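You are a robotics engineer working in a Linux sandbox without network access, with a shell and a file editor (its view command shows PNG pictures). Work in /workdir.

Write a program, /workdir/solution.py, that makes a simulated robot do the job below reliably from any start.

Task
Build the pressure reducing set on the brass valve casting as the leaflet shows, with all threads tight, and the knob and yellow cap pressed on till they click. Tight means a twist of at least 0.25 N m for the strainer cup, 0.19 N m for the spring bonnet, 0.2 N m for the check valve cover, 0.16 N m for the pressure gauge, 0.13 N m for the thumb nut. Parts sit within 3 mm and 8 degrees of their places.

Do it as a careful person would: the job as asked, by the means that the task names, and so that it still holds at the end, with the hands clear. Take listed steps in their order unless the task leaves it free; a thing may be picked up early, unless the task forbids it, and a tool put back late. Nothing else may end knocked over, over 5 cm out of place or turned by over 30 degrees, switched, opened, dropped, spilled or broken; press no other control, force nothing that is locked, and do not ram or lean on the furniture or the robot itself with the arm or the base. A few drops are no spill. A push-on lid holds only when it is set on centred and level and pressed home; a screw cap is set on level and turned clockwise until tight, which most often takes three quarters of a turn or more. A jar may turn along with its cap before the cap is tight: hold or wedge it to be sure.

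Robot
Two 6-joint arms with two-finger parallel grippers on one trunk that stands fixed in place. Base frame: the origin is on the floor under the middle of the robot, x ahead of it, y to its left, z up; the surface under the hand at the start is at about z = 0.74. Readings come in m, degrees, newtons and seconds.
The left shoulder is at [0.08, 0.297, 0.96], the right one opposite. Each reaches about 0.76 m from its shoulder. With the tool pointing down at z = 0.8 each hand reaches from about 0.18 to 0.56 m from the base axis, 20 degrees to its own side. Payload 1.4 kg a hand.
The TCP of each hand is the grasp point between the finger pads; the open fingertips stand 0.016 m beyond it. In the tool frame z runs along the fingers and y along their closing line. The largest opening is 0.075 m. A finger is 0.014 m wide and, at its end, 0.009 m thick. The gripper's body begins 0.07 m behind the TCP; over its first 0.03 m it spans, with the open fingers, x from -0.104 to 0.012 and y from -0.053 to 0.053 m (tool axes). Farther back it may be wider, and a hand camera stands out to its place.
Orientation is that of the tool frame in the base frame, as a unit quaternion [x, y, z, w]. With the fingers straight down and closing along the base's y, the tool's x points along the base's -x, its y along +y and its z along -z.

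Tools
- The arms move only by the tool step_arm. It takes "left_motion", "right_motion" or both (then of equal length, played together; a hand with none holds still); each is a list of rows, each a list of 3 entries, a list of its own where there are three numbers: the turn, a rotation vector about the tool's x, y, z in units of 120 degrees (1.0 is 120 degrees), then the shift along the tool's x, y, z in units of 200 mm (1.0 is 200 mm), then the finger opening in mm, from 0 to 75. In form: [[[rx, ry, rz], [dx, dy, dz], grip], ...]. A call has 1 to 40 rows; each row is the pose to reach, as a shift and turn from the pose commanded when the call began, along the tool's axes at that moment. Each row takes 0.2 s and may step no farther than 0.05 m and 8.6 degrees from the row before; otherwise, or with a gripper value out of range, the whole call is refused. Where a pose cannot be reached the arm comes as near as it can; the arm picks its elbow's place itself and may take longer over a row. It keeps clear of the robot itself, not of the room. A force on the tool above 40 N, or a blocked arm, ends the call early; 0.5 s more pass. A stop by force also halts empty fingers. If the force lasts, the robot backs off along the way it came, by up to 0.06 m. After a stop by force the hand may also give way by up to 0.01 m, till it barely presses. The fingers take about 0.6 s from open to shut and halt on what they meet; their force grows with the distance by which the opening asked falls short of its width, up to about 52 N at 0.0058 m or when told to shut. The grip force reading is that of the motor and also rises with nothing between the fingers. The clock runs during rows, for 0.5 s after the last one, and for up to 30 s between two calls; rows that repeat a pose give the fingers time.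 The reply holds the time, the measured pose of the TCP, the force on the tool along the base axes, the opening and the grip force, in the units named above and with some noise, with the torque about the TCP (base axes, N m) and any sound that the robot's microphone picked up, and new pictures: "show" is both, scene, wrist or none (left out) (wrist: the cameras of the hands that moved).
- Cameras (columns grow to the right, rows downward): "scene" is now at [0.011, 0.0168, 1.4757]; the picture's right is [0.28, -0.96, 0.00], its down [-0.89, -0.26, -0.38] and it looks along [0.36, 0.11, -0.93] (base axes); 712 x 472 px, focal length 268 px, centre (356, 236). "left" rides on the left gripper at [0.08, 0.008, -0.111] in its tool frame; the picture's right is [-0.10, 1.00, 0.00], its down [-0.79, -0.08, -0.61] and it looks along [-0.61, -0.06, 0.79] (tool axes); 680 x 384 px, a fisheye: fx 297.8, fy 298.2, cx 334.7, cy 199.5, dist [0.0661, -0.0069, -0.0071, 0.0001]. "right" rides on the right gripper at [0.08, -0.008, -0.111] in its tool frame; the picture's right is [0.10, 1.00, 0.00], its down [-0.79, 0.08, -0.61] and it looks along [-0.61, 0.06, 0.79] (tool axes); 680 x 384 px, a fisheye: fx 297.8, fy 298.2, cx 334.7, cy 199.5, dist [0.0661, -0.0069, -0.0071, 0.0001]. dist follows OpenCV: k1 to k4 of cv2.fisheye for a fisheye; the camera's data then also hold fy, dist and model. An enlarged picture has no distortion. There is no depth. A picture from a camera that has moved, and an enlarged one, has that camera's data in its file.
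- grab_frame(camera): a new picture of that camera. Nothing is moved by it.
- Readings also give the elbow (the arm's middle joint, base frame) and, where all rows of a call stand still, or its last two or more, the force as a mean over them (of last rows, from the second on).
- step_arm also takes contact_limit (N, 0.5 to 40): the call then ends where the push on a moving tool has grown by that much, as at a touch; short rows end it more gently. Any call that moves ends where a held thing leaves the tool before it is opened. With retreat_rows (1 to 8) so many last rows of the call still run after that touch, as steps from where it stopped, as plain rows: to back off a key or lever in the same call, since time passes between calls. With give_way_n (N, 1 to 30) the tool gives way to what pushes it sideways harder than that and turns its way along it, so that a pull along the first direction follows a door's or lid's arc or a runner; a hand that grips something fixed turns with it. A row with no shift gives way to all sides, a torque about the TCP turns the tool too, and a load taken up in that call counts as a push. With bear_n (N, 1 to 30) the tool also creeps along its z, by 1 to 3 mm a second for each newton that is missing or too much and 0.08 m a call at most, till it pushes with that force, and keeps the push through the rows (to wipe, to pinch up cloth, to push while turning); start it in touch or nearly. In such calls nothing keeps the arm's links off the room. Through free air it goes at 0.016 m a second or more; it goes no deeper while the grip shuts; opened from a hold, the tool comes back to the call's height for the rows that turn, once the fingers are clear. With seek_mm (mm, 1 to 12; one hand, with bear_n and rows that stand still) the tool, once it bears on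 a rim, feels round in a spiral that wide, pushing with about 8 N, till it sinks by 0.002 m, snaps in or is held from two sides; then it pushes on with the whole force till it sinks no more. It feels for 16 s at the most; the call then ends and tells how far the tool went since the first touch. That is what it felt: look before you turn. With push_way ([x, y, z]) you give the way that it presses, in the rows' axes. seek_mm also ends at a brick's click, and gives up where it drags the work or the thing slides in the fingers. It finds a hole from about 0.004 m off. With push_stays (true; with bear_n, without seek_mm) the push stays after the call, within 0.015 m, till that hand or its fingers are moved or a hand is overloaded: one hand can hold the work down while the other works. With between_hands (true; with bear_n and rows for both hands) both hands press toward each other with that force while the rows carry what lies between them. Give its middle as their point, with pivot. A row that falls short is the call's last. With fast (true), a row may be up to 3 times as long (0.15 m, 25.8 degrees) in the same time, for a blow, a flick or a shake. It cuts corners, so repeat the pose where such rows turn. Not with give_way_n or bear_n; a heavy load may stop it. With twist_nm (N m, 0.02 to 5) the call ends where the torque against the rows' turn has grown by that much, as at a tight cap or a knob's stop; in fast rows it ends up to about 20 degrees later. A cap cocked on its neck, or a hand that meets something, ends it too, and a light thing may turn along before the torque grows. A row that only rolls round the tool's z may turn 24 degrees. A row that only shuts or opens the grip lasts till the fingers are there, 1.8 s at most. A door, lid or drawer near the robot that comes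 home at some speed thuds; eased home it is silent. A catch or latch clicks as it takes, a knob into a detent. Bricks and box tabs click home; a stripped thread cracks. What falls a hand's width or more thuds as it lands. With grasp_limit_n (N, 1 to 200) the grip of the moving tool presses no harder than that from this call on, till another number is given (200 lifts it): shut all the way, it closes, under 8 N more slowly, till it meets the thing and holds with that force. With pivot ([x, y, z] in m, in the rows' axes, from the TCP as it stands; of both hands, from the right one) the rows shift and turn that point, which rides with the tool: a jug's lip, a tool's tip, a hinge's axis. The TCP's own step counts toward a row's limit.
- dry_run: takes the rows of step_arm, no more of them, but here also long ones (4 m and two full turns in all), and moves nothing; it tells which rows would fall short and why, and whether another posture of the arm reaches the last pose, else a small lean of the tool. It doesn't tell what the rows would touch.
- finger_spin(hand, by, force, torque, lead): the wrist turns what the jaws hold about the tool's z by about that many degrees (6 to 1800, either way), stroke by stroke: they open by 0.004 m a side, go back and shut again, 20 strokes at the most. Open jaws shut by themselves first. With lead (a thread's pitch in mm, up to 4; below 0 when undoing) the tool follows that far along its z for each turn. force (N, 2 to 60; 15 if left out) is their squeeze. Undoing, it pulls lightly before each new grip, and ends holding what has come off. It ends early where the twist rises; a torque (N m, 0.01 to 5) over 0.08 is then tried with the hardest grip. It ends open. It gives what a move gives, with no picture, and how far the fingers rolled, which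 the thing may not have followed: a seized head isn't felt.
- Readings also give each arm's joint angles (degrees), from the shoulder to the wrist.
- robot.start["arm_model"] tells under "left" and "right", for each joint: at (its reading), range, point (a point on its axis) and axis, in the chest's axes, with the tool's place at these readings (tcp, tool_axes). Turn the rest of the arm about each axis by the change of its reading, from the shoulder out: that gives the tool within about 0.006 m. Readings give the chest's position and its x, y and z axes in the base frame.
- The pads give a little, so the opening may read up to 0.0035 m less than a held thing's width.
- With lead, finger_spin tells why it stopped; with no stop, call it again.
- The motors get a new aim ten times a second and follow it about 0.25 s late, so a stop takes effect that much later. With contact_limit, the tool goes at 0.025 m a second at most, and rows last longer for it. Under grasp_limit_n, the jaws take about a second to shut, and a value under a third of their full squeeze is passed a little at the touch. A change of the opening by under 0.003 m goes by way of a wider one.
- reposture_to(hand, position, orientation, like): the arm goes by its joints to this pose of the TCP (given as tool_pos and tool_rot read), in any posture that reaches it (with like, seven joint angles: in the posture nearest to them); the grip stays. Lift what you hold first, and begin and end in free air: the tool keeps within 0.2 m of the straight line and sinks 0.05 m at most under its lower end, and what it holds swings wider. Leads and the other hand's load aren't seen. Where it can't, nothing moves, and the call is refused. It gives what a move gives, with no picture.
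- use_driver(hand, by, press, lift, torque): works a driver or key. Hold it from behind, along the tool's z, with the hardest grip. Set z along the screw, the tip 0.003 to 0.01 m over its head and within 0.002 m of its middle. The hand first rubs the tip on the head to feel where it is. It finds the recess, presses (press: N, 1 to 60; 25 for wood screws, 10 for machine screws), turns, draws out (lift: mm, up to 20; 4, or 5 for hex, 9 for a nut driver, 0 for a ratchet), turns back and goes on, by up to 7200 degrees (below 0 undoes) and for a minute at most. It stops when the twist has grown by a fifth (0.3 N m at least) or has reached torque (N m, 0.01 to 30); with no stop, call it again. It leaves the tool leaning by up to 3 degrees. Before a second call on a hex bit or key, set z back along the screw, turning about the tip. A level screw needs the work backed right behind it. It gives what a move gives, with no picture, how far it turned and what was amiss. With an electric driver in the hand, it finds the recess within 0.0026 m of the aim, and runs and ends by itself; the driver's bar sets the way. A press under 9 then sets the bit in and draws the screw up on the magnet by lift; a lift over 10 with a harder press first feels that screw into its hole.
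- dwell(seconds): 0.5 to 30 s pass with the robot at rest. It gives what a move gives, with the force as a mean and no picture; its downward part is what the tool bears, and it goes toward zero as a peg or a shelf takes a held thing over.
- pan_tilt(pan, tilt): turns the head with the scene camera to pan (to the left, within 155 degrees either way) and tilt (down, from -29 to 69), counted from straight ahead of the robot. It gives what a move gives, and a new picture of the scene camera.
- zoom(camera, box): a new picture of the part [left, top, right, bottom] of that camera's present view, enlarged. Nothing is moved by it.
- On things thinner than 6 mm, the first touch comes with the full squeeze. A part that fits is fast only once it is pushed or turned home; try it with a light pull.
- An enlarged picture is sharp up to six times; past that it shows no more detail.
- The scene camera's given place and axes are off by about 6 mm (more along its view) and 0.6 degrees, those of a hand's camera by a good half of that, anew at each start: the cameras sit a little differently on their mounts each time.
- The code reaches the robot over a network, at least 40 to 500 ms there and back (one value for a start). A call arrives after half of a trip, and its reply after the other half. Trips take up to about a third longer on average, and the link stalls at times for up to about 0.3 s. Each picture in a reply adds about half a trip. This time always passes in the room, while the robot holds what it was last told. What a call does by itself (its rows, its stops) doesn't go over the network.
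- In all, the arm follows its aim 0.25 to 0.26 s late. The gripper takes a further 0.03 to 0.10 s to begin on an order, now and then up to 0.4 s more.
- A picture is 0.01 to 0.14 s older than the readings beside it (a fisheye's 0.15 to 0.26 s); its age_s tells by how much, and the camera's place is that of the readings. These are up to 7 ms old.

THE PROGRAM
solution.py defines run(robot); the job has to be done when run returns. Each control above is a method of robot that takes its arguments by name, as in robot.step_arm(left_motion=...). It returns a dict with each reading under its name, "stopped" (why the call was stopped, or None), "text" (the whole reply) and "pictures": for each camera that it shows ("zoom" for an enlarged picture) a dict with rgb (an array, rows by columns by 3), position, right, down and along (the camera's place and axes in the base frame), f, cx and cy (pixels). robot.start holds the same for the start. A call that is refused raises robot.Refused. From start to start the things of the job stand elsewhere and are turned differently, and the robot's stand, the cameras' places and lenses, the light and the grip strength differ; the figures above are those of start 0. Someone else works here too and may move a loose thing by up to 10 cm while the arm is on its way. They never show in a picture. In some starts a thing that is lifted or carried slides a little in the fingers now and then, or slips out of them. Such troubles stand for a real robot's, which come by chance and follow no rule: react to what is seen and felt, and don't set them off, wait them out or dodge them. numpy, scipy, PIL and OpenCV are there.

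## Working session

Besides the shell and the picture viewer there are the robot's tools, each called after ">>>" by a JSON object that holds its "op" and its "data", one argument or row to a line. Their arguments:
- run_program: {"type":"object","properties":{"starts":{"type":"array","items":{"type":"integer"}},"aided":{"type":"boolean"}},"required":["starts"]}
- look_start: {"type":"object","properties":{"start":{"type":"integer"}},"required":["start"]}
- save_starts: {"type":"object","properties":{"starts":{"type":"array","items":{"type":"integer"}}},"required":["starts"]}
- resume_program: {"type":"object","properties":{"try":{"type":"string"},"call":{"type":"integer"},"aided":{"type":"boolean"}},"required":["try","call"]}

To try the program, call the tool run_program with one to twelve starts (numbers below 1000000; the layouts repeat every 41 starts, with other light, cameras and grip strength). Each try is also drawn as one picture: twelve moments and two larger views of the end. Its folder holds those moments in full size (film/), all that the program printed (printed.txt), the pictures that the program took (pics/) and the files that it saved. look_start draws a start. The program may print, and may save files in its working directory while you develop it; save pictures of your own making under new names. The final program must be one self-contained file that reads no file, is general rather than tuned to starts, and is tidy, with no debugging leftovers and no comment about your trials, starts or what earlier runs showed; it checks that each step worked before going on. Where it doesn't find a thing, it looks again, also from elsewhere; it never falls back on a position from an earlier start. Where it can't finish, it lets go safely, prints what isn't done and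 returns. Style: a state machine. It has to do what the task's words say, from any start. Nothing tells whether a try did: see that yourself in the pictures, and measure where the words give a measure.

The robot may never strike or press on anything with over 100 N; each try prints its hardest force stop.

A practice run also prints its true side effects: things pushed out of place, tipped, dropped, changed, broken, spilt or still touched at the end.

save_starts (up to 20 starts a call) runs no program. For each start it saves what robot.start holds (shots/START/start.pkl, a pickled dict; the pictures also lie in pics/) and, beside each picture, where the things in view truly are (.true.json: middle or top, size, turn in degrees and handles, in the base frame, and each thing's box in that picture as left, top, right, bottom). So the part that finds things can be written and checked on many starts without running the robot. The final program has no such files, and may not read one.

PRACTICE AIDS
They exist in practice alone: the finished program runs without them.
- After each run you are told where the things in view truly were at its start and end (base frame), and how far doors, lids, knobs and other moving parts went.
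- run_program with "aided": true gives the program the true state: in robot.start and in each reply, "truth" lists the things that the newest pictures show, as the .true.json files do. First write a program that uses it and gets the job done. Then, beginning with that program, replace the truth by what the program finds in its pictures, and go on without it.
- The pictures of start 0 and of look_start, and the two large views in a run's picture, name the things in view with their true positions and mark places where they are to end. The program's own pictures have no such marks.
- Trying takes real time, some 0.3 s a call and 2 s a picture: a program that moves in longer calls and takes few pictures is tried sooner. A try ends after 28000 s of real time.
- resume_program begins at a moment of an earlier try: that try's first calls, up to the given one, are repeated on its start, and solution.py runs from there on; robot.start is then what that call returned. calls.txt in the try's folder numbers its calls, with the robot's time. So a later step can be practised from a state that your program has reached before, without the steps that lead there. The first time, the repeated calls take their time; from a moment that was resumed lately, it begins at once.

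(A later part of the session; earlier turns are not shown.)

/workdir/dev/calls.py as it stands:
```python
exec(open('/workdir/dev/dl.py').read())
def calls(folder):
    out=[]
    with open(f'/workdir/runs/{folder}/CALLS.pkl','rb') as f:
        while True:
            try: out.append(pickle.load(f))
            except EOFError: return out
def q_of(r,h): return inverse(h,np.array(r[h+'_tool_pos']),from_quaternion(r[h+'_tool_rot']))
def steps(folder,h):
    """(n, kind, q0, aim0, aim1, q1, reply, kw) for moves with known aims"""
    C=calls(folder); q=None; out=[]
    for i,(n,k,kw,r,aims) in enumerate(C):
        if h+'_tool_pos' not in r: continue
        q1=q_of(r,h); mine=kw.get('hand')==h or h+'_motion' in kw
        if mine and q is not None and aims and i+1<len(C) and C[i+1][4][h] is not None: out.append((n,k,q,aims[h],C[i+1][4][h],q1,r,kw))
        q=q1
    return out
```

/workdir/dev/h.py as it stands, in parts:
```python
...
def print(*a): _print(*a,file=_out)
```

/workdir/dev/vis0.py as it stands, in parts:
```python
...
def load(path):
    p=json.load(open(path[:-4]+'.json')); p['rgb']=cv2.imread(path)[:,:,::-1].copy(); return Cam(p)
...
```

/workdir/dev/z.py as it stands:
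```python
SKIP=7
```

View /workdir/tmp/m.png

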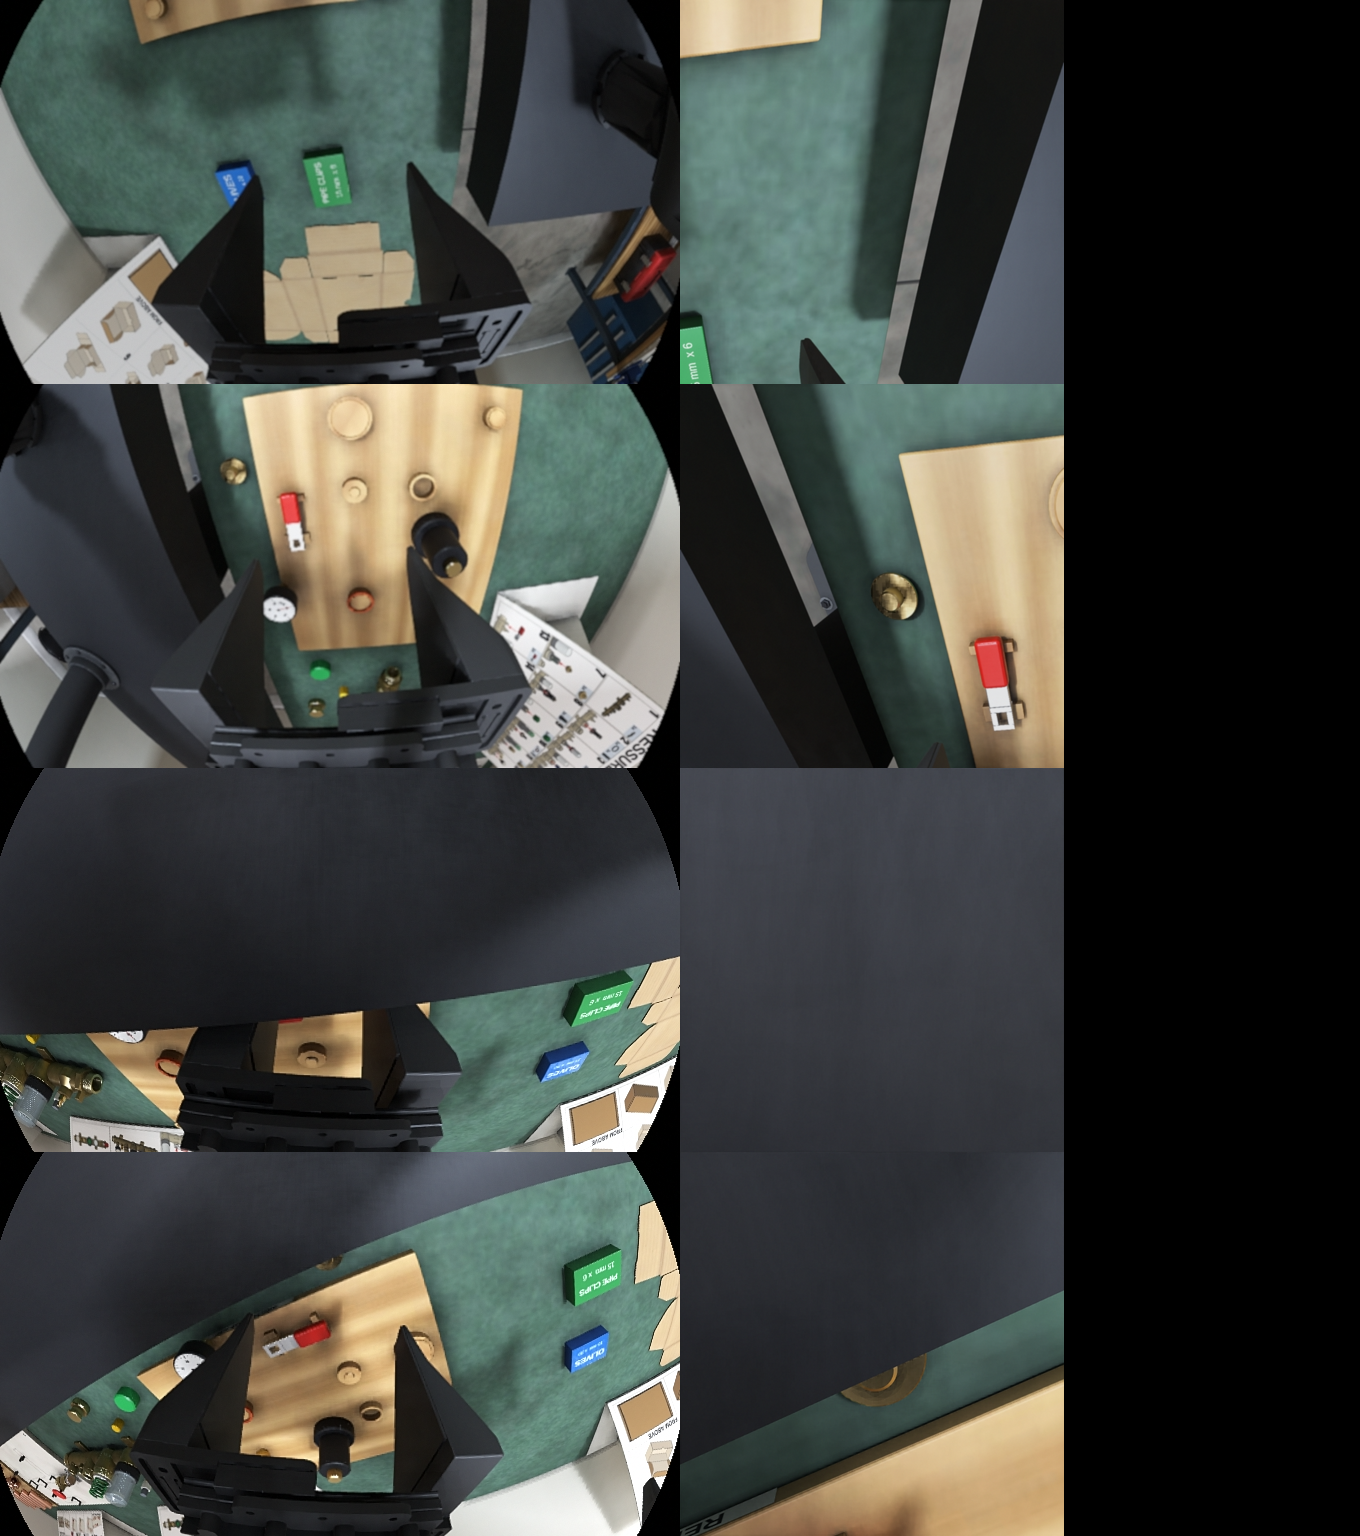

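```bash
cd /workdir && cat src/g_plan.py src/f_hand.py; grep -n "class Terrain" -A45 src/*.py | head -80; ls keep
```

```text
# ---------------------------------------------------------------- room for the gripper

FINGER_BULK = np.array([(-62, -96, 30), (-45, -96, 30), (-34, -58, 23), (-5, -26, 9.5), (16.5, -6.5, 8)])
FINGER_FRONT = 6.5


def box_outline(low, high, spacing):
    return Block(low, high, BLACK).skin(spacing * MM)[0]


HAND_BULK = np.concatenate([box_outline((-107, -56, -102), (15, 56, -60), 7),
                            box_outline((-80, -36, -180), (-8, 36, -102), 9),
                            box_outline((15, -26, -140), (100, 26, -103), 8)])


@lru_cache(maxsize=64)
def gripper_cloud(shut, opened):
    """Points in the tool frame that cover the gripper while it shuts; the openings are in mm."""
    points = []
    for z in np.r_[16.5:-8:-2.5, -9:-62:-6]:
        back, thick = (np.interp(z, FINGER_BULK[:, 0], FINGER_BULK[:, k]) for k in (1, 2))
        spacing, inner, outer = 3 if z > -8 else 7, shut / 2, opened / 2 + thick
        xs, ys = (np.linspace(a, b, int((b - a) / spacing) + 2) for a, b in ((back, FINGER_FRONT), (inner, outer)))
        points += [(x, side * y, z) for x in xs for y in ys for side in (-1, 1)
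                   if z > 16 or x in (back, FINGER_FRONT) or y in (inner, outer)]
    return np.r_[np.array(points) * MM, HAND_BULK]


def placed(cloud, p, R):
    """A cloud of points at each of several poses."""
    return p[..., None, :] + cloud @ np.swapaxes(R, -1, -2)


def above(p, R, by):
    """A point so far above the tool's; close to the robot's body it lies farther out, along the pads."""
    return p + UP * by + (AHEAD - R[:, 1] * R[0, 1]) * np.clip(0.2 - p[0], 0, 0.4 * max(by, 0))


def cells_of(points):
    cells = np.rint((points[..., :2] - MAP_ORIGIN) / MM).astype(np.int32)
    return np.clip(cells[..., 0], 0, MAP_SHAPE[0] - 1), np.clip(cells[..., 1], 0, MAP_SHAPE[1] - 1)


class Terrain:
    """The heights of everything on the bench; the gripper always comes from above."""

    MARGINS = np.array([1.5, 3, 6, 10]) * MM

    def __init__(self, floor, solids):
        self.floor, self.things, self.levels = floor, np.zeros(MAP_SHAPE, np.float32), {}
        for solid in solids:
            points = solid.skin(1.5 * MM)[0]
            np.maximum.at(self.things, cells_of(points), points[:, 2].astype(np.float32))

    def overlap(self, points, margin):
        """How far each cloud of points would have to rise to keep a margin from things."""
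        if margin not in self.levels:
            reach = int(margin / MM + 0.6)
            level = np.maximum(self.floor, self.things + np.float32(0.7 * margin))
            level = cv2.dilate(level, np.ones((2 * round(0.42 * reach) + 1,) * 2, np.uint8))
            self.levels[margin] = cv2.dilate(level, cv2.getStructuringElement(cv2.MORPH_CROSS, (3, 3)),
                                             iterations=reach - round(0.42 * reach))
        return np.max(self.levels[margin][cells_of(points)] - points[..., 2], -1)

    def crowding(self, points):
        """The cost of a cloud's nearness to things; endless where it would touch them."""
        cost = np.inf
        for margin, lower in zip(self.MARGINS, (6, 2.5, 0.6, 0)):
            if self.overlap(points, margin) > 0.6 * MM:
                break
            cost = lower
        return cost


def best_first(nodes, limit=40.0):
    """Yields options by rising cost from (cost, node) pairs.

    A node that can be called is only worked out when its turn comes; it gives more such pairs,
    whose costs add to its own.
    """
    heap, count, spent = [], itertools.count(), 0.0
    while True:
        for cost, node in nodes:
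            if spent + cost < limit:
                heapq.heappush(heap, (spent + cost, next(count), node))
        if not heap:
            return
        spent, _, node = heapq.heappop(heap)
        nodes = node() if callable(node) else ()
        if not callable(node):
            node.cost = spent
            yield node


LEAN_LIMITS = (-48 * DEG, 36 * DEG)


def tool_turn(yaw, lean=0.0):
    """The tool pointing down; a lean below zero lowers its camera side."""
    return rot_z(yaw) @ rot([0, lean, 0]) @ DOWN


def pinched(kind, lean, point, depth):
    """A part's skin in the tool frame, with this point of it between the pads at this depth from the fingertips."""
    return (kind.points - point) @ tool_turn(0, lean) + UP * (FINGERTIP - depth)


def pad_contact(kind, lean, point, depth):
    """The width at which the pads meet a part, and the length along which they touch it."""
    local = pinched(kind, lean, point, depth)
    back = np.interp(local[:, 2] / MM, FINGER_BULK[:, 0], FINGER_BULK[:, 1]) * MM
    between = kind.points[(local[:, 2] < FINGERTIP) & (local[:, 0] < 5.4 * MM) & (local[:, 0] > back)]
    if not len(between):
        return 0.0, 0.0
    half = np.abs(between[:, 1]).max()
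    touched = between[np.abs(between[:, 1]) > half - 0.3 * MM]
    if kind.round:
        touched = touched[np.abs(touched[:, 0]) < 2 * MM]
    return 2 * half, np.ptp(touched[:, 2]) if len(touched) else 0.0


@lru_cache(maxsize=None)
def pinches(kind, lean, final):
    """Ways to hold a part with the tool leaning against its axis: (cost, point, depth, width)."""
    if not kind.round:
        depth = (4 - 5 * abs(np.sin(lean)) * final) * MM
        options = [(np.array([x, 0, 5]) * MM, depth, cost) for x, cost in ((30, 0), (0, 9 if final else 1))]
    elif final:
        options = [(UP * (kind.tip + 2 * MM), 2 * MM, 0)]
    else:
        options = [(UP * h, depth, abs(h - kind.height / 2) / (20 * MM))
                   for h in np.arange(2 * MM, kind.height, 2 * MM) for depth in np.array([2, 5, 9]) * MM]
    found = []
    for point, depth, cost in options:
        width, length = pad_contact(kind, lean, point, depth)
        if not final:
            near = [pad_contact(kind, lean, point + UP * along * MM, depth + deeper * MM)[0]
                    for along, deeper in ((-3, 0), (3, 0), (0, 2))]
            cost += 3 * np.exp(-length / (5 * MM)) + 3 * (np.ptp([width, *near]) > 2 * MM)
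        if final or length > 1.5 * MM:
            found.append((cost + 0.5 * (depth < 3 * MM), point, depth, width))
    kept, tips = [], []
    for cost, point, depth, width in sorted(found, key=lambda option: option[0]):
        tip = point + depth * tool_turn(0, lean)[:, 2]
        if (all(norm(point - other[1]) > min(5 * MM, kind.height / 5) or depth != other[2] for other in kept)
                and all(norm(tip - other) > 1.5 * MM for other in tips)):
            kept.append((cost, point, depth, width))
            tips.append(tip)
    return kept[:12]


def lean_of(held):
    """The tool's lean against the axis of a part that is given in the tool's frame."""
    return np.arctan2(held.axis[0], -held.axis[2])


def fitting_holds(kind, leans=(0, 10, -10, 20, -20)):
    """The ways to hold a part for fitting: their costs, and the part in the tool's frame."""
    holds = []
    for yaw, lean in [(0, 0)] if kind.round else itertools.product((0, 180), leans):
        R, (_, point, depth, _) = tool_turn(yaw * DEG, lean * DEG), pinches(kind, lean * DEG, True)[0]
        hold = Solid(kind.shape).relative(point - R[:, 2] * (FINGERTIP - depth), R)
        holds.append((yaw / 60 + abs(lean) / 3, hold))
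    return holds


def fitting_width(kind):
    return round(pinches(kind, 0.0, True)[0][3] / MM)


class Stance:
    """A hand's pose in taking or leaving a part, with the openings in mm."""

    def __init__(self, arm, p, R, width, opening, lean=0.0):
        self.arm, self.p, self.R, self.width, self.opening, self.lean = arm, p, R, width, opening, lean
        self.cost = 0.0


def strain(arm, p, R):
    """The cost of poses near the end of an arm's reach, or with the wrist rolled far."""
    q = inverse(arm.hand, p, R) - arm.model.x[:6]
    room = joint_room(q)
    return np.where(room > 0.7 * DEG, 3 * np.exp(-np.abs(room) / (4 * DEG)) + 0.3 * np.abs(q[..., 5]), np.inf)


def pitch_of(R):
    return np.arctan2(R[..., 2, 0], -R[..., 2, 2])


def blocked_view(terrain, arm, p, R, target):
    """Whether something stands between the hand's camera and a point."""
    eye = p + R @ arm.mount_p
    sight = target + (eye - target)[..., None, :] * np.linspace(0.1, 0.9, 24)[:, None]
    return terrain.overlap(sight, 6 * MM) > 0


class GraspSearch:
    """The ways to take one part where it lies."""

    def __init__(self, kind, part, terrain):
        self.kind, self.part, self.terrain = kind, part, terrain
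        self.own = Terrain(np.float32(0), [part])

    def at_lean(self, arms, lean, later=None):
        """Grasps with the tool at this lean against the part's axis.

        later is the tool's pitch when it puts the part down; without one, the grasps are for fitting.
        """
        R = self.part.R @ np.array([tool_turn(turn, lean) for turn in
                                    np.arange(0, 360, 7.5 if self.kind.round else 180) * DEG])
        pitch = pitch_of(R)
        sound = (np.abs(R[:, 2, 1]) < 0.3) & (pitch > LEAN_LIMITS[0] - 3 * DEG) & (pitch < LEAN_LIMITS[1] + 3 * DEG)
        R, tilt = R[sound], np.abs(pitch[sound]) / (30 * DEG) + 5 * np.abs(R[sound, 2, 1])
        for cost, point, depth, width in pinches(self.kind, lean, later is None) if sound.any() else ():
            if later is not None:
                lowest = [np.min(cloud @ tool_turn(0, later)[2]) for cloud in
                          (pinched(self.kind, lean, point, depth), gripper_cloud(0, 0))]
                cost += max(lowest[0] - lowest[1] - MM, 0) / MM
            p = self.part.at(point) - R[:, :, 2] * (FINGERTIP - depth)
            for arm in arms:
                costs = cost + tilt + strain(arm, p, R)
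                costs += 2 * blocked_view(self.terrain, arm, p + UP * 0.04, R, self.part.middle + UP * 5 * MM)
                for k in np.flatnonzero(np.isfinite(costs)):
                    yield costs[k], partial(self.openings, arm, p[k], R[k], round(width / MM), lean)

    def openings(self, arm, p, R, width, lean):
        widest = max(width + 8, round(self.kind.diameter / MM) + 14)
        for opening in {min(wish, 74) for wish in (width + 8, width + 16, widest)}:
            cost = self.terrain.crowding(placed(gripper_cloud(width, opening), p, R))
            if np.isfinite(cost):
                cost += self.own.crowding(placed(gripper_cloud(opening, opening), p, R)) / 2
                yield cost + opening * 1e-3, Stance(arm, p, R, width, opening, lean)

    def for_fitting(self, arm, hold):
        """Grasps, the best first, that give this hold of the part."""
        grasps = best_first(self.at_lean([arm], round(lean_of(hold), 3)), 7)
        return (grasp for grasp in grasps if self.kind.round or (grasp.R @ hold.R)[:, 0] @ self.part.R[:, 0] > 0)

    def for_turning(self, arms, lie):
        """Grasps, the best first, from which the part can be put down in this one of its lies."""
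        nodes, (tilt, slack) = [], self.kind.lies[lie]
        for lean in np.arange(-180, 180, 6) * DEG:
            pitch, rest = rest_pitch(self.kind, lean, tilt)
            if rest <= slack + 0.1 * DEG:
                nodes.append((rest / (4 * DEG) + abs(pitch) / (12 * DEG), partial(self.at_lean, arms, lean, pitch)))
        if self.kind.round and max(abs(np.cos(tilt)), abs(self.part.axis[2])) < 0.3 and self.kind.height < 66 * MM:
            nodes.append((12, partial(self.by_ends, arms)))
        return best_first(nodes, 30)

    def by_ends(self, arms):
        """Grasps of a round part on its side, with a finger at each end."""
        part, width = self.part, round(self.kind.height / MM)
        for side, pitch, aside in itertools.product((-1, 1), np.radians([0, 15, -15, 30, -30]), (0, 3 * MM)):
            R = tool_turn(azimuth(part.axis) + side * np.pi / 2, pitch)
            R = rot_between(R[:, 1], -side * part.axis) @ R
            p = part.middle - R[:, 2] * (FINGERTIP - 0.2 * self.kind.diameter) - R[:, 0] * aside
            for arm in arms:
                yield (abs(pitch) / (15 * DEG) + aside / (2 * MM) + strain(arm, p, R),
                       partial(self.openings, arm, p, R, width, np.pi / 2))


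def rest_pitch(kind, lean, tilt):
    """The tool's pitch for putting down, to rest at this tilt, a part held at this lean; and how far it then tips."""
    wishes = wrap(lean + np.array([-1, 1]) * tilt)
    pitches = np.clip(wishes, LEAN_LIMITS[0], LEAN_LIMITS[1] + 6 * DEG * kind.top_heavy)
    best = np.argmin(np.abs(wishes - pitches) + 0.01 * np.abs(pitches))
    return pitches[best], abs(wishes[best] - pitches[best])


def places(kind, arm, held, width, lie, terrain, spots, afterwards=lambda p, R: 0):
    """The ways to put down what a hand holds; afterwards gives the cost of the part's resting poses."""
    pitch = 0 if abs(held.axis[1]) > 0.7 else rest_pitch(kind, lean_of(held), kind.lies[lie][0])[0]
    R = np.array([tool_turn(yaw, pitch) for yaw in np.arange(0, 360, 15) * DEG])
    cloud = np.r_[gripper_cloud(round(width), min(round(width) + 12, 75)), held.skin(3 * MM)[0]]

    def crowding(p, R):
        yield 2 * terrain.crowding(placed(cloud, p, R)), Stance(arm, p, R, width, min(width + 12, OPEN))

    for cost, spot in spots[arm.hand]:
        p = spot - (R @ held.middle) * [1, 1, 0] - UP * np.min(cloud @ R[0, 2])
        for k, total in enumerate(cost + strain(arm, p, R) + afterwards(p + R @ held.p, R @ held.R)):
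            yield total, partial(crowding, p[k], R[k])


# ---------------------------------------------------------------- the gripper

FINGERTIP = 16.5 * MM
FINGER_OUTLINE = np.array([[(5.4, 6.5, -3.2), (5.4, 3.3, 14.8)], [(5.4, 0, 14.8), (-5.0, 0, 14.8)],
                           [(-5.0, 0, 14.8), (-23.2, 0.5, -3.2)]]) * MM


def finger(side):
    """One finger in the tool frame, with its pad on the plane y = 0."""
    levels = [(15.5, -5.2, 3.4), (-5, -25, 7), (-36, -56, 22), (-50, -92, 28), (-62, -92, 28)]
    return Group(*[Hull([(x, side * y, z) for z, back, thick in pair for x in (5.6, back) for y in (0, thick)])
                   for pair in zip(levels, levels[1:])])


FINGERS = {side: finger(side) for side in (-1, 1)}
PALM = Hull(list(itertools.product((-107, 15), (-56, 56), (-102, -60))))


def fingers_at(p, R, width):
    """The fingers' pieces for a tool pose and an opening in mm."""
    return [Solid(piece.shape, p + R[:, 1] * side * width * MM / 2, R)
            for side, group in FINGERS.items() for piece in group.pieces]


def find_mount(view, width):
    """The camera's true place in the tool frame, from a picture of the open fingers in that frame."""
    share = np.linspace(0.12, 0.88, 14)[:, None]
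    line = np.concatenate([a + share * (b - a) for a, b in FINGER_OUTLINE]) + [0, width * MM / 2, 0]
    along = np.repeat(unit(FINGER_OUTLINE[:, 1] - FINGER_OUTLINE[:, 0]), len(share), 0)
    image, pixels = tone(view, 2.0), []
    shifts = np.stack(np.meshgrid(*[np.arange(-70, 71, 2)] * 2), -1).reshape(-1, 1, 2)
    for mirror in ([1, 1, 1], [1, -1, 1]):
        guess = view.project(line * mirror)
        normals = 2 * unit(view.project((line + 1e-4 * along) * mirror) - guess)[:, ::-1] * [1, -1]
        contrast = norm(sample(image, guess + shifts + normals) - sample(image, guess + shifts - normals))
        pixels.append(guess + shifts[np.minimum(contrast, 1.2).mean(1).argmax()])
    points, tangents = (np.r_[v, v * [1, -1, 1]] for v in (line, along))
    p = gauss_newton(lambda p: (view.posed(p, view.R).project(points) - np.concatenate(pixels)).ravel(),
                     view.p, np.full(3, 1e-5))[0]
    p, met, _ = fit_edges(lambda _: [(lambda p: (view.posed(p, view.R), points), tangents, None)],
                          p, [4 * MM] * 3, np.array([1, 0.6, 0.4]) * MM)
    return p if met > 0.6 and norm(p - view.p) < 14 * MM else None
src/g_plan.py:46:class Terrain:
src/g_plan.py-47-    """The heights of everything on the bench; the gripper always comes from above."""
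src/g_plan.py-48-
src/g_plan.py-49-    MARGINS = np.array([1.5, 3, 6, 10]) * MM
src/g_plan.py-50-
src/g_plan.py-51-    def __init__(self, floor, solids):
src/g_plan.py-52-        self.floor, self.things, self.levels = floor, np.zeros(MAP_SHAPE, np.float32), {}
src/g_plan.py-53-        for solid in solids:
src/g_plan.py-54-            points = solid.skin(1.5 * MM)[0]
src/g_plan.py-55-            np.maximum.at(self.things, cells_of(points), points[:, 2].astype(np.float32))
src/g_plan.py-56-
src/g_plan.py-57-    def overlap(self, points, margin):
src/g_plan.py-58-        """How far each cloud of points would have to rise to keep a margin from things."""
src/g_plan.py-59-        if margin not in self.levels:
src/g_plan.py-60-            reach = int(margin / MM + 0.6)
src/g_plan.py-61-            level = np.maximum(self.floor, self.things + np.float32(0.7 * margin))
src/g_plan.py-62-            level = cv2.dilate(level, np.ones((2 * round(0.42 * reach) + 1,) * 2, np.uint8))
src/g_plan.py-63-            self.levels[margin] = cv2.dilate(level, cv2.getStructuringElement(cv2.MORPH_CROSS, (3, 3)),
src/g_plan.py-64-                                             iterations=reach - round(0.42 * reach))
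src/g_plan.py-65-        return np.max(self.levels[margin][cells_of(points)] - points[..., 2], -1)
src/g_plan.py-66-
src/g_plan.py-67-    def crowding(self, points):
src/g_plan.py-68-        """The cost of a cloud's nearness to things; endless where it would touch them."""
src/g_plan.py-69-        cost = np.inf
src/g_plan.py-70-        for margin, lower in zip(self.MARGINS, (6, 2.5, 0.6, 0)):
src/g_plan.py-71-            if self.overlap(points, margin) > 0.6 * MM:
src/g_plan.py-72-                break
src/g_plan.py-73-            cost = lower
src/g_plan.py-74-        return cost
src/g_plan.py-75-
src/g_plan.py-76-
src/g_plan.py-77-def best_first(nodes, limit=40.0):
src/g_plan.py-78-    """Yields options by rising cost from (cost, node) pairs.
src/g_plan.py-79-
src/g_plan.py-80-    A node that can be called is only worked out when its turn comes; it gives more such pairs,
src/g_plan.py-81-    whose costs add to its own.
src/g_plan.py-82-    """
src/g_plan.py-83-    heap, count, spent = [], itertools.count(), 0.0
src/g_plan.py-84-    while True:
src/g_plan.py-85-        for cost, node in nodes:
src/g_plan.py-86-            if spent + cost < limit:
src/g_plan.py-87-                heapq.heappush(heap, (spent + cost, next(count), node))
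src/g_plan.py-88-        if not heap:
src/g_plan.py-89-            return
src/g_plan.py-90-        spent, _, node = heapq.heappop(heap)
src/g_plan.py-91-        nodes = node() if callable(node) else ()
027_start11.pkl
027_start12.pkl
027_start13.pkl
027_start16.pkl
027_start2.pkl
027_start3.pkl
027_start4.pkl
027_start5.pkl
027_start6.pkl
027_start7.pkl
027_start8.pkl
027_start9.pkl
031_start17.pkl
031_start18.pkl
031_start20.pkl
031_start21.pkl
031_start24.pkl
031_start25.pkl
031_start26.pkl
031_start27.pkl
031_start28.pkl
031_start29.pkl
031_start3.pkl
031_start9.pkl
032_start35.pkl
033_start52.pkl
033_start58.pkl
035_start84.pkl
```

```bash
cd /workdir && python3 -c "
import json
d='runs/036_start125/pics/'
for f in ['904_left','911_right','918_right']:
    print(f,json.load(open(d+f+'.json')))
"; cat src/h_rig.py; for s in 66 206; do grep -n -v "zoom\|dry_run" runs/036_start$s/calls.txt | wc -l; tail -1 runs/036_start$s/calls.txt; done; cat dev/h.py | head -120
```

```text
904_left {'position': [0.3067, 0.2474, 1.0433], 'right': [0.9918, -0.1276, 0.0077], 'down': [-0.1069, -0.7948, 0.5974], 'along': [-0.0701, -0.5934, -0.8019], 'f': 297.8, 'cx': 334.7, 'cy': 199.5, 'fy': 298.2, 'dist': [0.0661, -0.0069, -0.0071, 0.0001], 'model': 'fisheye', 'age_s': 0.183}
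911_right {'position': [0.1144, 0.1976, 0.922], 'right': [0.1754, 0.9841, 0.0278], 'down': [0.8049, -0.1596, 0.5716], 'along': [0.5669, -0.0779, -0.8201], 'f': 297.8, 'cx': 334.7, 'cy': 199.5, 'fy': 298.2, 'dist': [0.0661, -0.0069, -0.0071, 0.0001], 'model': 'fisheye', 'age_s': 0.16}
918_right {'position': [0.1275, 0.2151, 1.0016], 'right': [0.4388, 0.8985, 0.0157], 'down': [0.7345, -0.3687, 0.5697], 'along': [0.5176, -0.2384, -0.8217], 'f': 297.8, 'cx': 334.7, 'cy': 199.5, 'fy': 298.2, 'dist': [0.0661, -0.0069, -0.0071, 0.0001], 'model': 'fisheye', 'age_s': 0.166}


# ---------------------------------------------------------------- cameras and arms together

HOME = {"left": np.array([0.30, 0.36, 0.97]), "right": np.array([0.30, -0.38, 0.97])}
HEAD_POSES = ((0, 62), (-6, 58), (6, 66))


class Rig:
    """The robot with its cameras, calibrated against the bench."""

    def __init__(self, robot):
        self.robot = robot
        self.arms = {hand: Arm(robot, hand) for hand in SIDE}
        self.head_poses = itertools.cycle(HEAD_POSES)
        self.head = self.rise = self.tilt = self.board = self.mat = None

    def swing(self, hand, p, R):
        """A quick move high above the bench."""
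        arm = self.arms[hand]
        arm.play_path([arm.solve(p, R)], fast=True)

    def zoom(self, camera, wide, point, half):
        centre = np.clip(wide.project(point), half, wide.size - half)
        reply = self.robot.zoom(camera=camera, box=np.r_[centre - half, centre + half].tolist())
        return View(reply["pictures"]["zoom"])

    def head_views(self):
        """The head camera's picture and enlarged tiles of it, taken with both arms out of the way."""
        for hand, side in SIDE.items():
            self.swing(hand, np.array([0.1, 0.6 * side, 1.0]), tool_turn(60 * DEG * side))
        if not self.board:
            self.head = dict(zip(("pan", "tilt"), next(self.head_poses)))
        wide = View(self.robot.pan_tilt(**self.head)["pictures"]["scene"])
        tiles = [self.zoom("scene", wide, np.array([x, y, 0.76]), wide.size / 12)
                 for x in (0.25, 0.43, 0.62) for y in (0.40, 0.14, -0.12, -0.38)]
        for hand in SIDE:
            self.swing(hand, HOME[hand], tool_turn(0))
        if not self.board:
            self.board, self.rise, self.tilt = fit_board(tiles)
        wide, *tiles = (view.posed(view.p + UP * self.rise, self.tilt @ view.R) for view in (wide, *tiles))
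        self.mat = self.mat or MatMap(tiles)
        return wide, tiles

    def hand_view(self, hand, searches=(5, 3)):
        """A wide picture from a hand; tells too whether it refined what is known of that hand's pose."""
        arm = self.arms[hand]
        arm.rest()
        raw = View(self.robot.grab_frame(camera=hand)["pictures"][hand])
        guess = arm.place_camera(raw)
        located = self.mat.locate(guess, searches)
        if located:
            arm.learn(guess, *located)
        return arm.place_camera(raw), bool(located)

    def hand_zoom(self, hand, point, half):
        """An enlarged picture round a point."""
        arm = self.arms[hand]
        arm.rest()
        p, R = arm.pose
        wide = arm.camera.posed(p + R @ arm.mount_p, R @ arm.mount_R)
        return arm.place_camera(self.zoom(hand, wide, point, np.clip(half * wide.scale(point), 57, 190)))

    def find_fingers(self, hand):
        arm = self.arms[hand]
        p, R = arm.pose
        view = self.hand_zoom(hand, p + R[:, 2] * 5 * MM, 0.062)
        mount = find_mount(view.posed(arm.mount_p, R.T @ view.R), arm.width)
        if mount is not None:
            arm.mount_p = mount
        return mount is not None

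    def calibrate(self, hand):
        """Finds where the hand's camera sits, and where the hand truly is, from pictures of fingers and mat."""
        side, found, fingers = SIDE[hand], 0, False
        stops = ((0.38, 0.40, 0.96, 0, 0), (0.36, 0.36, 0.95, 70, 0), (0.38, 0.30, 0.95, -70, 0),
                 (0.44, 0.30, 0.96, 0, -25), (0.33, 0.08, 0.95, -40, 0), (0.33, 0.44, 0.96, 30, -10),
                 (0.40, 0.20, 0.95, 30, 0), (0.36, 0.42, 0.95, -35, 0))
        for count, (x, y, z, yaw, pitch) in enumerate(stops):
            if count >= 5 and found >= 3 and fingers:
                break
            self.swing(hand, np.array([x, y * side, z]), tool_turn(yaw * side * DEG, pitch * DEG))
            fingers = fingers or self.find_fingers(hand)
            found += self.hand_view(hand, (36, 8, 3) if found < 3 else (14, 5, 3))[1]
        self.swing(hand, HOME[hand], tool_turn(0))
        if not (found and fingers):
            raise Trouble(f"the {hand} hand's camera could not be calibrated")
1745
1978 2755.9 s step_arm
1437
1687 2467.4 s step_arm


# ---- dev harness
import pickle, time, sys, io, os, json, traceback
np.set_printoptions(precision=2,suppress=True,linewidth=220)
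class Counted:
    def __init__(self,robot,n=0): self.__dict__.update(r=robot,n=n,start=robot.start,Refused=robot.Refused,last=robot.start,t=robot.start.get('t',0),truth={},f=open('CALLS.pkl','wb'),rig=None,npic=0)
    def __getattr__(self,k):
        f=getattr(self.r,k)
        def g(**kw):
            rep=f(**kw); self.n+=1; self.last=rep; self.t=rep.get('t',self.t)
            if rep.get('pictures'): self.npic=self.n
            for o in rep.get('truth') or []: self.truth[o['name']]=o
            pickle.dump((self.n,k,kw,{a:b for a,b in rep.items() if a!='pictures'},{h:a.aim for h,a in self.rig.arms.items()} if self.rig else None),self.f); self.f.flush()
            return rep
        return g
class _P(pickle.Pickler):
    def persistent_id(self,o):
        if isinstance(o,(int,float,str,tuple,list,dict,np.ndarray)): return None
        if isinstance(o,Counted): return 'robot'
        if isinstance(o,type) and globals().get(o.__name__) is o: return 'class:'+o.__name__
        if 'KINDS' in globals():
            for k,v in KINDS.items():
                if o is v: return 'kind:'+k
                if o is v.shape: return 'shape:'+k
            if o is CASTING: return 'class:CASTING'
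class _U(pickle.Unpickler):
    def persistent_load(self,k): return self.robot if k=='robot' else (KINDS[k[5:]] if k.startswith('kind:') else SHAPES[k[6:]] if k.startswith('shape:') else globals()[k[6:]])
    def find_class(self,m,n):
        return globals()[n] if n in globals() and isinstance(globals()[n],type) else super().find_class(m,n)
def stash(robot,obj,tag=''):
    with open(f'st_{robot.n}.pkl','wb') as f: _P(f).dump(obj)
    print(f'[stash {robot.n} t={robot.t:.0f} {tag}]')
def unstash(robot,folder,n):
    with open(f'/workdir/runs/{folder}/st_{n}.pkl','rb') as f:
        u=_U(f); u.robot=robot; robot.n=n; return u.load()
def keep(name,v):
    cv2.imwrite(name+'.png',v.rgb[:,:,::-1])
    json.dump(dict(position=v.p.tolist(),right=v.R[:,0].tolist(),down=v.R[:,1].tolist(),along=v.R[:,2].tolist(),f=v.f[0],fy=v.f[1],cx=v.centre[0],cy=v.centre[1],**({} if v.dist is None else dict(dist=v.dist.tolist(),model='fisheye'))),open(name+'.json','w'))
START=int(os.getcwd().split('start')[-1]) if 'start' in os.getcwd() else int(os.environ.get('START',1))
_out=open('OUT.txt','w',buffering=1); _print=print
def print(*a): _print(*a,file=_out)
```

```bash
cd /workdir && grep -n "MAP_ORIGIN\b.*=\|def base_of" -A2 src/*.py | head -12; cat dev/y.py dev/z.py | head -120; sed -n 1,30p dev/rp.py; ls -d runs/*start55 runs/*start59; grep -n -i "cup\|casting" runs/*start55/OUT.txt | cut -c1-260 | head -12;  grep -n -i "cup\|casting" runs/*start59/OUT.txt | cut -c1-260 | head -12
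```

```text
src/b_bench.py:8:MAP_ORIGIN = np.array([0.10, -0.70])
src/b_bench.py-9-MAP_SHAPE = (720, 1400)
src/b_bench.py-10-
--
src/c_arm.py:17:def base_of(hand):
src/c_arm.py-18-    return np.array([0.06, 0.3 * SIDE[hand], SHOULDER_Z])
src/c_arm.py-19-


# ---- dev logging wrappers (never changes what the program decides, but for skipping a part that fails)
import resource
def T_of(job,name,cam='right'):
    R=job.robot; t=R.truth.get(name); return t
def wrapm(cls,name,after=None,before=None):
    f=getattr(cls,name)
    def g(self,*a,**k):
        c=before(self,*a,**k) if before else None
        r=f(self,*a,**k)
        if after:
            try: after(self,r,c,*a,**k)
            except Exception: print('LOGERR',traceback.format_exc()[-400:])
        return r
    g.__name__=name; setattr(cls,name,g)
JOB=None; LASTV={}; REC=[]
def rec(tag,**k):
    """keeps the last wide+zoom poses (pictures are in pics/ by call number) and the scene"""
    S=JOB.scene; ps=lambda s:s and (s.p,s.R)
    REC.append(dict(tag=tag,n=JOB.robot.n,views=dict(LASTV),casting=ps(S.casting),fitted=list(S.fitted),loose={n:ps(s) for n,s in S.loose.items()},board=(S.board.centre,S.board.yaw),leaflet=ps(S.leaflet),
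                    arms={h:(*a.pose,a.width) for h,a in JOB.rig.arms.items()},truth={o['name']:o for o in JOB.robot.last.get('truth') or []},alltruth=dict(JOB.robot.truth),models={h:a.model.x for h,a in JOB.rig.arms.items()},**k))
    pickle.dump(REC,open('REC.pkl','wb'))
def _v(key,v): LASTV[key+'0']=LASTV.get(key); LASTV[key]=(JOB.robot.npic,v.p,v.R)
wrapm(Rig,'hand_view',lambda s,r,c,*a,**k:(_v('wide',r[0]),LASTV.__setitem__('mat',r[1])))
wrapm(Rig,'hand_zoom',lambda s,r,c,*a,**k:_v('zoom',r))
Q=[]
for _n in ('confirm','search','follow'): wrapm(Evidence,_n,lambda s,r,c,*a,_n=_n,**k:Q.append(f'{_n[0]}{r.quality:.2f}'))
SH=[]; _refine=refine
def refine(*a,**k): r=_refine(*a,**k); SH.append(round(float(r[1]),2)); return r
def clr(*a,**k): Q.clear(); SH.clear()
def off_of():
    return at_height(JOB.scene.casting.p-JOB.robot.truth['valve casting']['centre'],0) if 'valve casting' in JOB.robot.truth else np.zeros(3)
def a_survey(s,r,c,*a):
    print(f'SURVEY t {JOB.robot.t:.0f} missing',[k.name for k in s.missing()],'casting',s.casting.p[:2]*1000,f'{azimuth(s.casting.R[:,0])/DEG:.0f} sh {SH[0]}','tilted',{n:round(angle_between(p.axis,UP)/DEG) for n,p in s.loose.items() if p.axis[2]<.999},f'mem {resource.getrusage(0).ru_maxrss/1000:.0f}'); rec('survey')
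wrapm(Scene,'survey',a_survey,clr)
wrapm(Scene,'look_round',lambda s,r,c,arm,pt:(print('  scan',arm.hand,pt[:2],[k.name for k in s.missing()]),rec('scan',point=pt)))
_look_at=Scene.look_at
def look_at(self,arm,kind):
    clr(); was=self.loose[kind.name]
    f=None
    try: f=_look_at(self,arm,kind); return f
    finally:
        t=JOB.robot.truth.get(kind.name,{})
        print(f'  look {arm.hand[0]} {kind.name} mat {LASTV["mat"]:d}',*Q[:4],SH,'moved',f and (f.middle-was.middle)*1000,'tilt',f and round(angle_between(f.axis,UP)/DEG),t.get('tilt'),f'n {JOB.robot.n}'); rec('look',kind=kind.name,hand=arm.hand,was=(was.p,was.R))
Scene.look_at=look_at
_lac=Scene.look_at_casting
def look_at_casting(self,arm,wide,point,others):
    clr(); was=self.casting
    try: return _lac(self,arm,wide,point,others)
    finally:
        print(f'    port mat {LASTV["mat"]:d}',*Q,SH,'moved',(self.casting.at(was.local(point))-point)[:2]*1000,f'{wrap(azimuth(self.casting.R[:,0])-azimuth(was.R[:,0]))/DEG:.1f}'); rec('port',point=point,was=(was.p,was.R),kind=JOB.todo[0].name)
Scene.look_at_casting=look_at_casting
wrapm(Handling,'pick',lambda s,r,c,kind,g:print(f'  pick {g.arm.hand[0]} {kind.name} c {g.cost:.1f} lean {g.lean/DEG:.0f} at',g.p[:2],f'w {g.width:.0f}/{g.arm.width:.1f} ok {r} t {JOB.robot.t:.0f}'))
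wrapm(Handling,'close_on',lambda s,r,c,kind,part,g:print('    closed at',(g.arm.pose[0]-g.p)*1000))
wrapm(Fitting,'retake',None,lambda F,part:print('    RETAKE'))
wrapm(Handling,'put_down',lambda s,r,c:print('  put',s.scene.loose[s.kind.name].p,'q',s.lie))
wrapm(Handling,'slide_casting',lambda s,r,c,shift:print('  slid',shift*1000,(s.scene.casting.p-c)*1000),lambda s,shift:s.scene.casting.p.copy())
wrapm(Handling,'look_at_held',lambda s,r,c:(print('    held',SH,'d',(s.held.p-s.taken.p)*1000,'axis',s.held.axis[:2]/DEG),rec('held',kind=s.kind.name,held=(s.held.p,s.held.R),taken=(s.taken.p,s.taken.R))),clr)
def where(F): p,R=F.arm.pose; return ((p+R@F.offset-F.site.at(0))*1000).round(1)
wrapm(Fitting,'plan',lambda F,r,c,*a:print(f'    yaw {F.yaw/DEG:.0f} span {F.on/DEG:.0f} {F.back/DEG:.0f} d {norm((F.site.at(0)-base_of("right"))[:2])*1000:.0f}'))
TR=[]
wrapm(Fitting,'line_up',lambda F,r,c,*a:TR.append(f'L{where(F)}'))
wrapm(Fitting,'sink',lambda F,r,c,*a:TR.append(f'S{where(F)}'))
def a_enter(F,r,c): print('    enter',r,*TR,f'E{where(F)}' if 'mean force' in str(F.arm.reply.keys()) and F.arm.aim is None else '',f'start {F.kind.start*1000:.0f}',f'n {JOB.robot.n}'); TR.clear()
wrapm(Fitting,'enter',a_enter)
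wrapm(Fitting,'stroke',lambda F,r,c,*a,**k:None if k.get('fast') else TR.append(f"{r[0]/DEG:.0f}{'!' if r[1] else ''}"))
wrapm(Arm,'twist',lambda A,r,c,*a,**k:TR.append(f'{A.torque[2]*100:.0f}'))
wrapm(Fitting,'tighten',lambda F,r,c,*a:TR.append(f']{r} {F.screwed/DEG:.0f}'),lambda F,*a:TR.append('['))
_fasten=Fitting.fasten
def fasten(F):
    try: return _fasten(F)
    finally:
        if F.kind.fix: print('    fasten',F.fast,*TR,where(F),f'F {F.arm.reply["right_contact_force"][2]:.0f}')
        TR.clear()
Fitting.fasten=fasten
def true_seat(kind):
    R=JOB.robot; t={o['name']:o for o in R.last.get('truth') or []}.get(kind.name); c=R.truth.get('valve casting')
    if not t or not c: return None
    d=(np.array(t['centre'])-c['centre']-kind.port*heading(c['yaw']*DEG))[:2]*1000
    return d,(t['foot_top_z'][0]-.74-kind.seat)*1000,t['tilt']
def a_inspect(F,so,c,*a):
    n=len(np.arange(F.kind.seat,F.kind.mouth+2*MM,3*MM)); t=true_seat(F.kind); bad=t and ((F.kind.round and norm(t[0])>4) or abs(t[1])>2 or (t[2]>5 and not(F.kind.either_way and t[2]>175)))
    print('    SEEN',so and f'dz {(so.p[2]-TABLE_Z-F.kind.seat)*1000:.1f} tilt {angle_between(so.axis,UP)/DEG:.0f}',f'sh {max(SH[-n:]):.2f}','TRUE',t and f'{t[0]} dz {t[1]:.0f} tilt {t[2]}','BAD' if bad else '',f't {JOB.robot.t:.0f} n {JOB.robot.n}'); rec('check',kind=F.kind.name,true=t)
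wrapm(Fitting,'inspect',a_inspect)
_choose=Job.choose
def choose(self):
    if self.todo and getattr(self,'cur',None)!=self.todo[0].name:
        self.cur=self.todo[0].name; print(f'== {self.cur} t {self.robot.t:.0f}'); stash(self.robot,self,self.cur) if STASH else None
    if self.todo and self.todo[0].name==STOP_AT: return self.finish
    return _choose(self)
Job.choose=choose
_after=Job.after
def after(self,state,trouble):
    print('!!',state.__name__,str(trouble)[:200],f't {self.robot.t:.0f} n {self.robot.n}',self.robot.truth.get(self.todo[0].name) if self.todo else ''); TR and print('    tr',*TR); TR.clear()
    if SKIP and self.setbacks>=SKIP and state!=self.set_up and self.todo and self.setbacks<SKIP+3:
        print('SKIPPED',self.todo[0].name); self.fitting=None; del self.todo[0]; self.setbacks=self.handlings=0; self.hands.spurned.clear(); self.skips=getattr(self,'skips',0)+1
        if self.skips>3: self.todo=[]
        self.scene.missing=lambda S=self.scene:[k for k in self.todo if k.name not in S.loose]
        return self.recover if self.todo else self.finish
    return _after(self,state,trouble)
Job.after=after
def guard(f):
    def g(self):
        try: return f(self)
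        except (Trouble,self.robot.Refused): raise
        except Exception as e: print('CRASH',traceback.format_exc()[-1500:]); raise Trouble('crash '+repr(e))
    g.__name__=f.__name__; return g
for _n in ('set_up','choose','place_casting','clear_away','find','fetch','fit','check','revisit','advance','recover','finish'): setattr(Job,_n,guard(getattr(Job,_n)))
import fcntl,ctypes
_sv=Scene.survey
def survey(self,*a):
    with open('/workdir/tmp/lock','w') as L:
        fcntl.flock(L,fcntl.LOCK_EX)
        try: return _sv(self,*a)
        finally: ctypes.CDLL('libc.so.6').malloc_trim(0)
Scene.survey=survey
SKIP,STOP_AT,STASH=5,None,False
def run(robot):
    global JOB
"""replay helpers"""
exec(open('/workdir/dev/calls.py').read())
@lru_cache(maxsize=None)
def picmap(folder):
    ns=[n for n,k,*_ in calls(folder) if k in('grab_frame','zoom','pan_tilt')]
    fs=sorted((f for f in glob.glob(f'/workdir/runs/{folder}/pics/*.png') if not os.path.basename(f).startswith('000')),key=lambda f:int(os.path.basename(f).split('_')[0]))
    assert abs(len(ns)-len(fs))<2,(len(ns),len(fs)); return dict(zip(ns,fs))
def recs(folder): return pickle.load(open(f'/workdir/runs/{folder}/REC.pkl','rb'))
def view_of(folder,r,key):
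    n,p,R=r['views'][key]; return load(picmap(folder)[n]).posed(p,R)
def fitted_of(r):
    c=Solid(CASTING,*r['casting']); return c,{n:Solid(SHAPES[n],[KINDS[n].port,0,KINDS[n].seat],rot_z(np.pi)).carried(c.p,c.R) for n in r['fitted']}
def draw(v,*solids,others=(),colours=((255,0,255),(255,255,0),(0,255,255),(255,80,0)),sp=2*MM):
    im=v.rgb.copy()
    for s,c in zip(solids,itertools.cycle(colours)):
        for u in np.clip(v.project(s.edges(v.p,sp,others)[0]),-99,9999): cv2.circle(im,(int(u[0]*16),int(u[1]*16)),14,c,-1,cv2.LINE_AA,4)
    return im
def label(im,t): cv2.putText(im,t,(3,16),0,0.55,(255,255,0),2); return im
def fit(im,w=450,h=254): return cv2.resize(im,(w,h),interpolation=cv2.INTER_AREA)
class FakeArm:
    def __init__(s,hand,p,R,w): s.hand,s.pose,s.width=hand,(p,R),w
class FakeRig:
    def __init__(s,f,r): s.f,s.r=f,r
    def hand_view(s,*a): return view_of(s.f,s.r,'wide'),True
    def hand_zoom(s,*a): return view_of(s.f,s.r,'zoom')
def scene_of(f,r):
    S=object.__new__(Scene); S.rig=FakeRig(f,r); S.board=Board(*r['board']); S.casting=Solid(CASTING,*r['casting']); S.leaflet=r['leaflet'] and Solid(LEAFLET,*r['leaflet'])
    S.fitted=list(r['fitted']); S.loose={n:Solid(SHAPES[n],*v) for n,v in r['loose'].items()}
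    S.pegs=[p.carried(S.board.centre,rot_z(S.board.yaw)) for p in PEGS]; S.reserved=[]; S.ruled_out=[]; return S
def head_sets(folder):
runs/035_start55
runs/035_start59
1:SURVEY t 16 missing [] casting [ 402.97 -321.33] 88 sh 0.52 tilted {'check valve cover': 105} mem 276
2:== cup seal t 88
3:  look l cup seal mat 1 c0.97 [0.85] moved [0.   0.47 0.15] tilt 0 None n 60
5:  pick l cup seal c 2.5 lean 0 at [0.46 0.22] w 43/41.5 ok True t 102
7:  look r cup seal mat 1 c0.78 s0.95 [0.85] moved [-0.7  -0.25 -0.03] tilt 0 None n 81
9:  pick r cup seal c 1.2 lean 0 at [0.33 0.05] w 43/41.3 ok True t 138
30:== strainer cup t 264
31:  look l strainer cup mat 1 c0.86 s0.86 [0.64] moved [0.92 0.17 0.07] tilt 0 None n 193
33:  pick l strainer cup c 4.1 lean -24 at [0.58 0.05] w 39/37.2 ok True t 290
36:  look r strainer cup mat 1 c0.83 s0.92 [0.75] moved [-1.79 -0.14  0.08] tilt 0 None n 224
38:  pick r strainer cup c 1.0 lean 0 at [0.33 0.05] w 39/37.0 ok True t 325
45:!! check the casting is not where it was seen t 615 n 396 None
1:SURVEY t 14 missing [] casting [ 406.18 -173.58] -93 sh 0.55 tilted {'slip ring': 37} mem 275
2:== cup seal t 77
3:  look l cup seal mat 1 c0.95 [0.84] moved [0.49 1.21 0.04] tilt 0 None n 60
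5:  pick l cup seal c 2.4 lean 0 at [0.41 0.38] w 43/41.7 ok True t 90
7:  look r cup seal mat 1 c0.75 s0.91 [0.86] moved [0.36 0.14 0.07] tilt 0 None n 85
9:  pick r cup seal c 0.9 lean 0 at [ 0.3  -0.08] w 43/41.8 ok True t 122
30:== strainer cup t 217
31:  look l strainer cup mat 1 c0.30 s0.30 [0.67] moved [0.7  0.54 0.09] tilt 0 None n 186
33:  pick l strainer cup c 1.0 lean 0 at [0.55 0.26] w 39/38.0 ok True t 240
35:  look r strainer cup mat 1 c0.92 s0.91 [0.77] moved [-0.58  0.52  0.18] tilt 0 None n 215
37:  pick r strainer cup c 0.9 lean 0 at [ 0.3  -0.07] w 39/37.7 ok True t 271
44:!! check the casting is not where it was seen t 462 n 338 None
```

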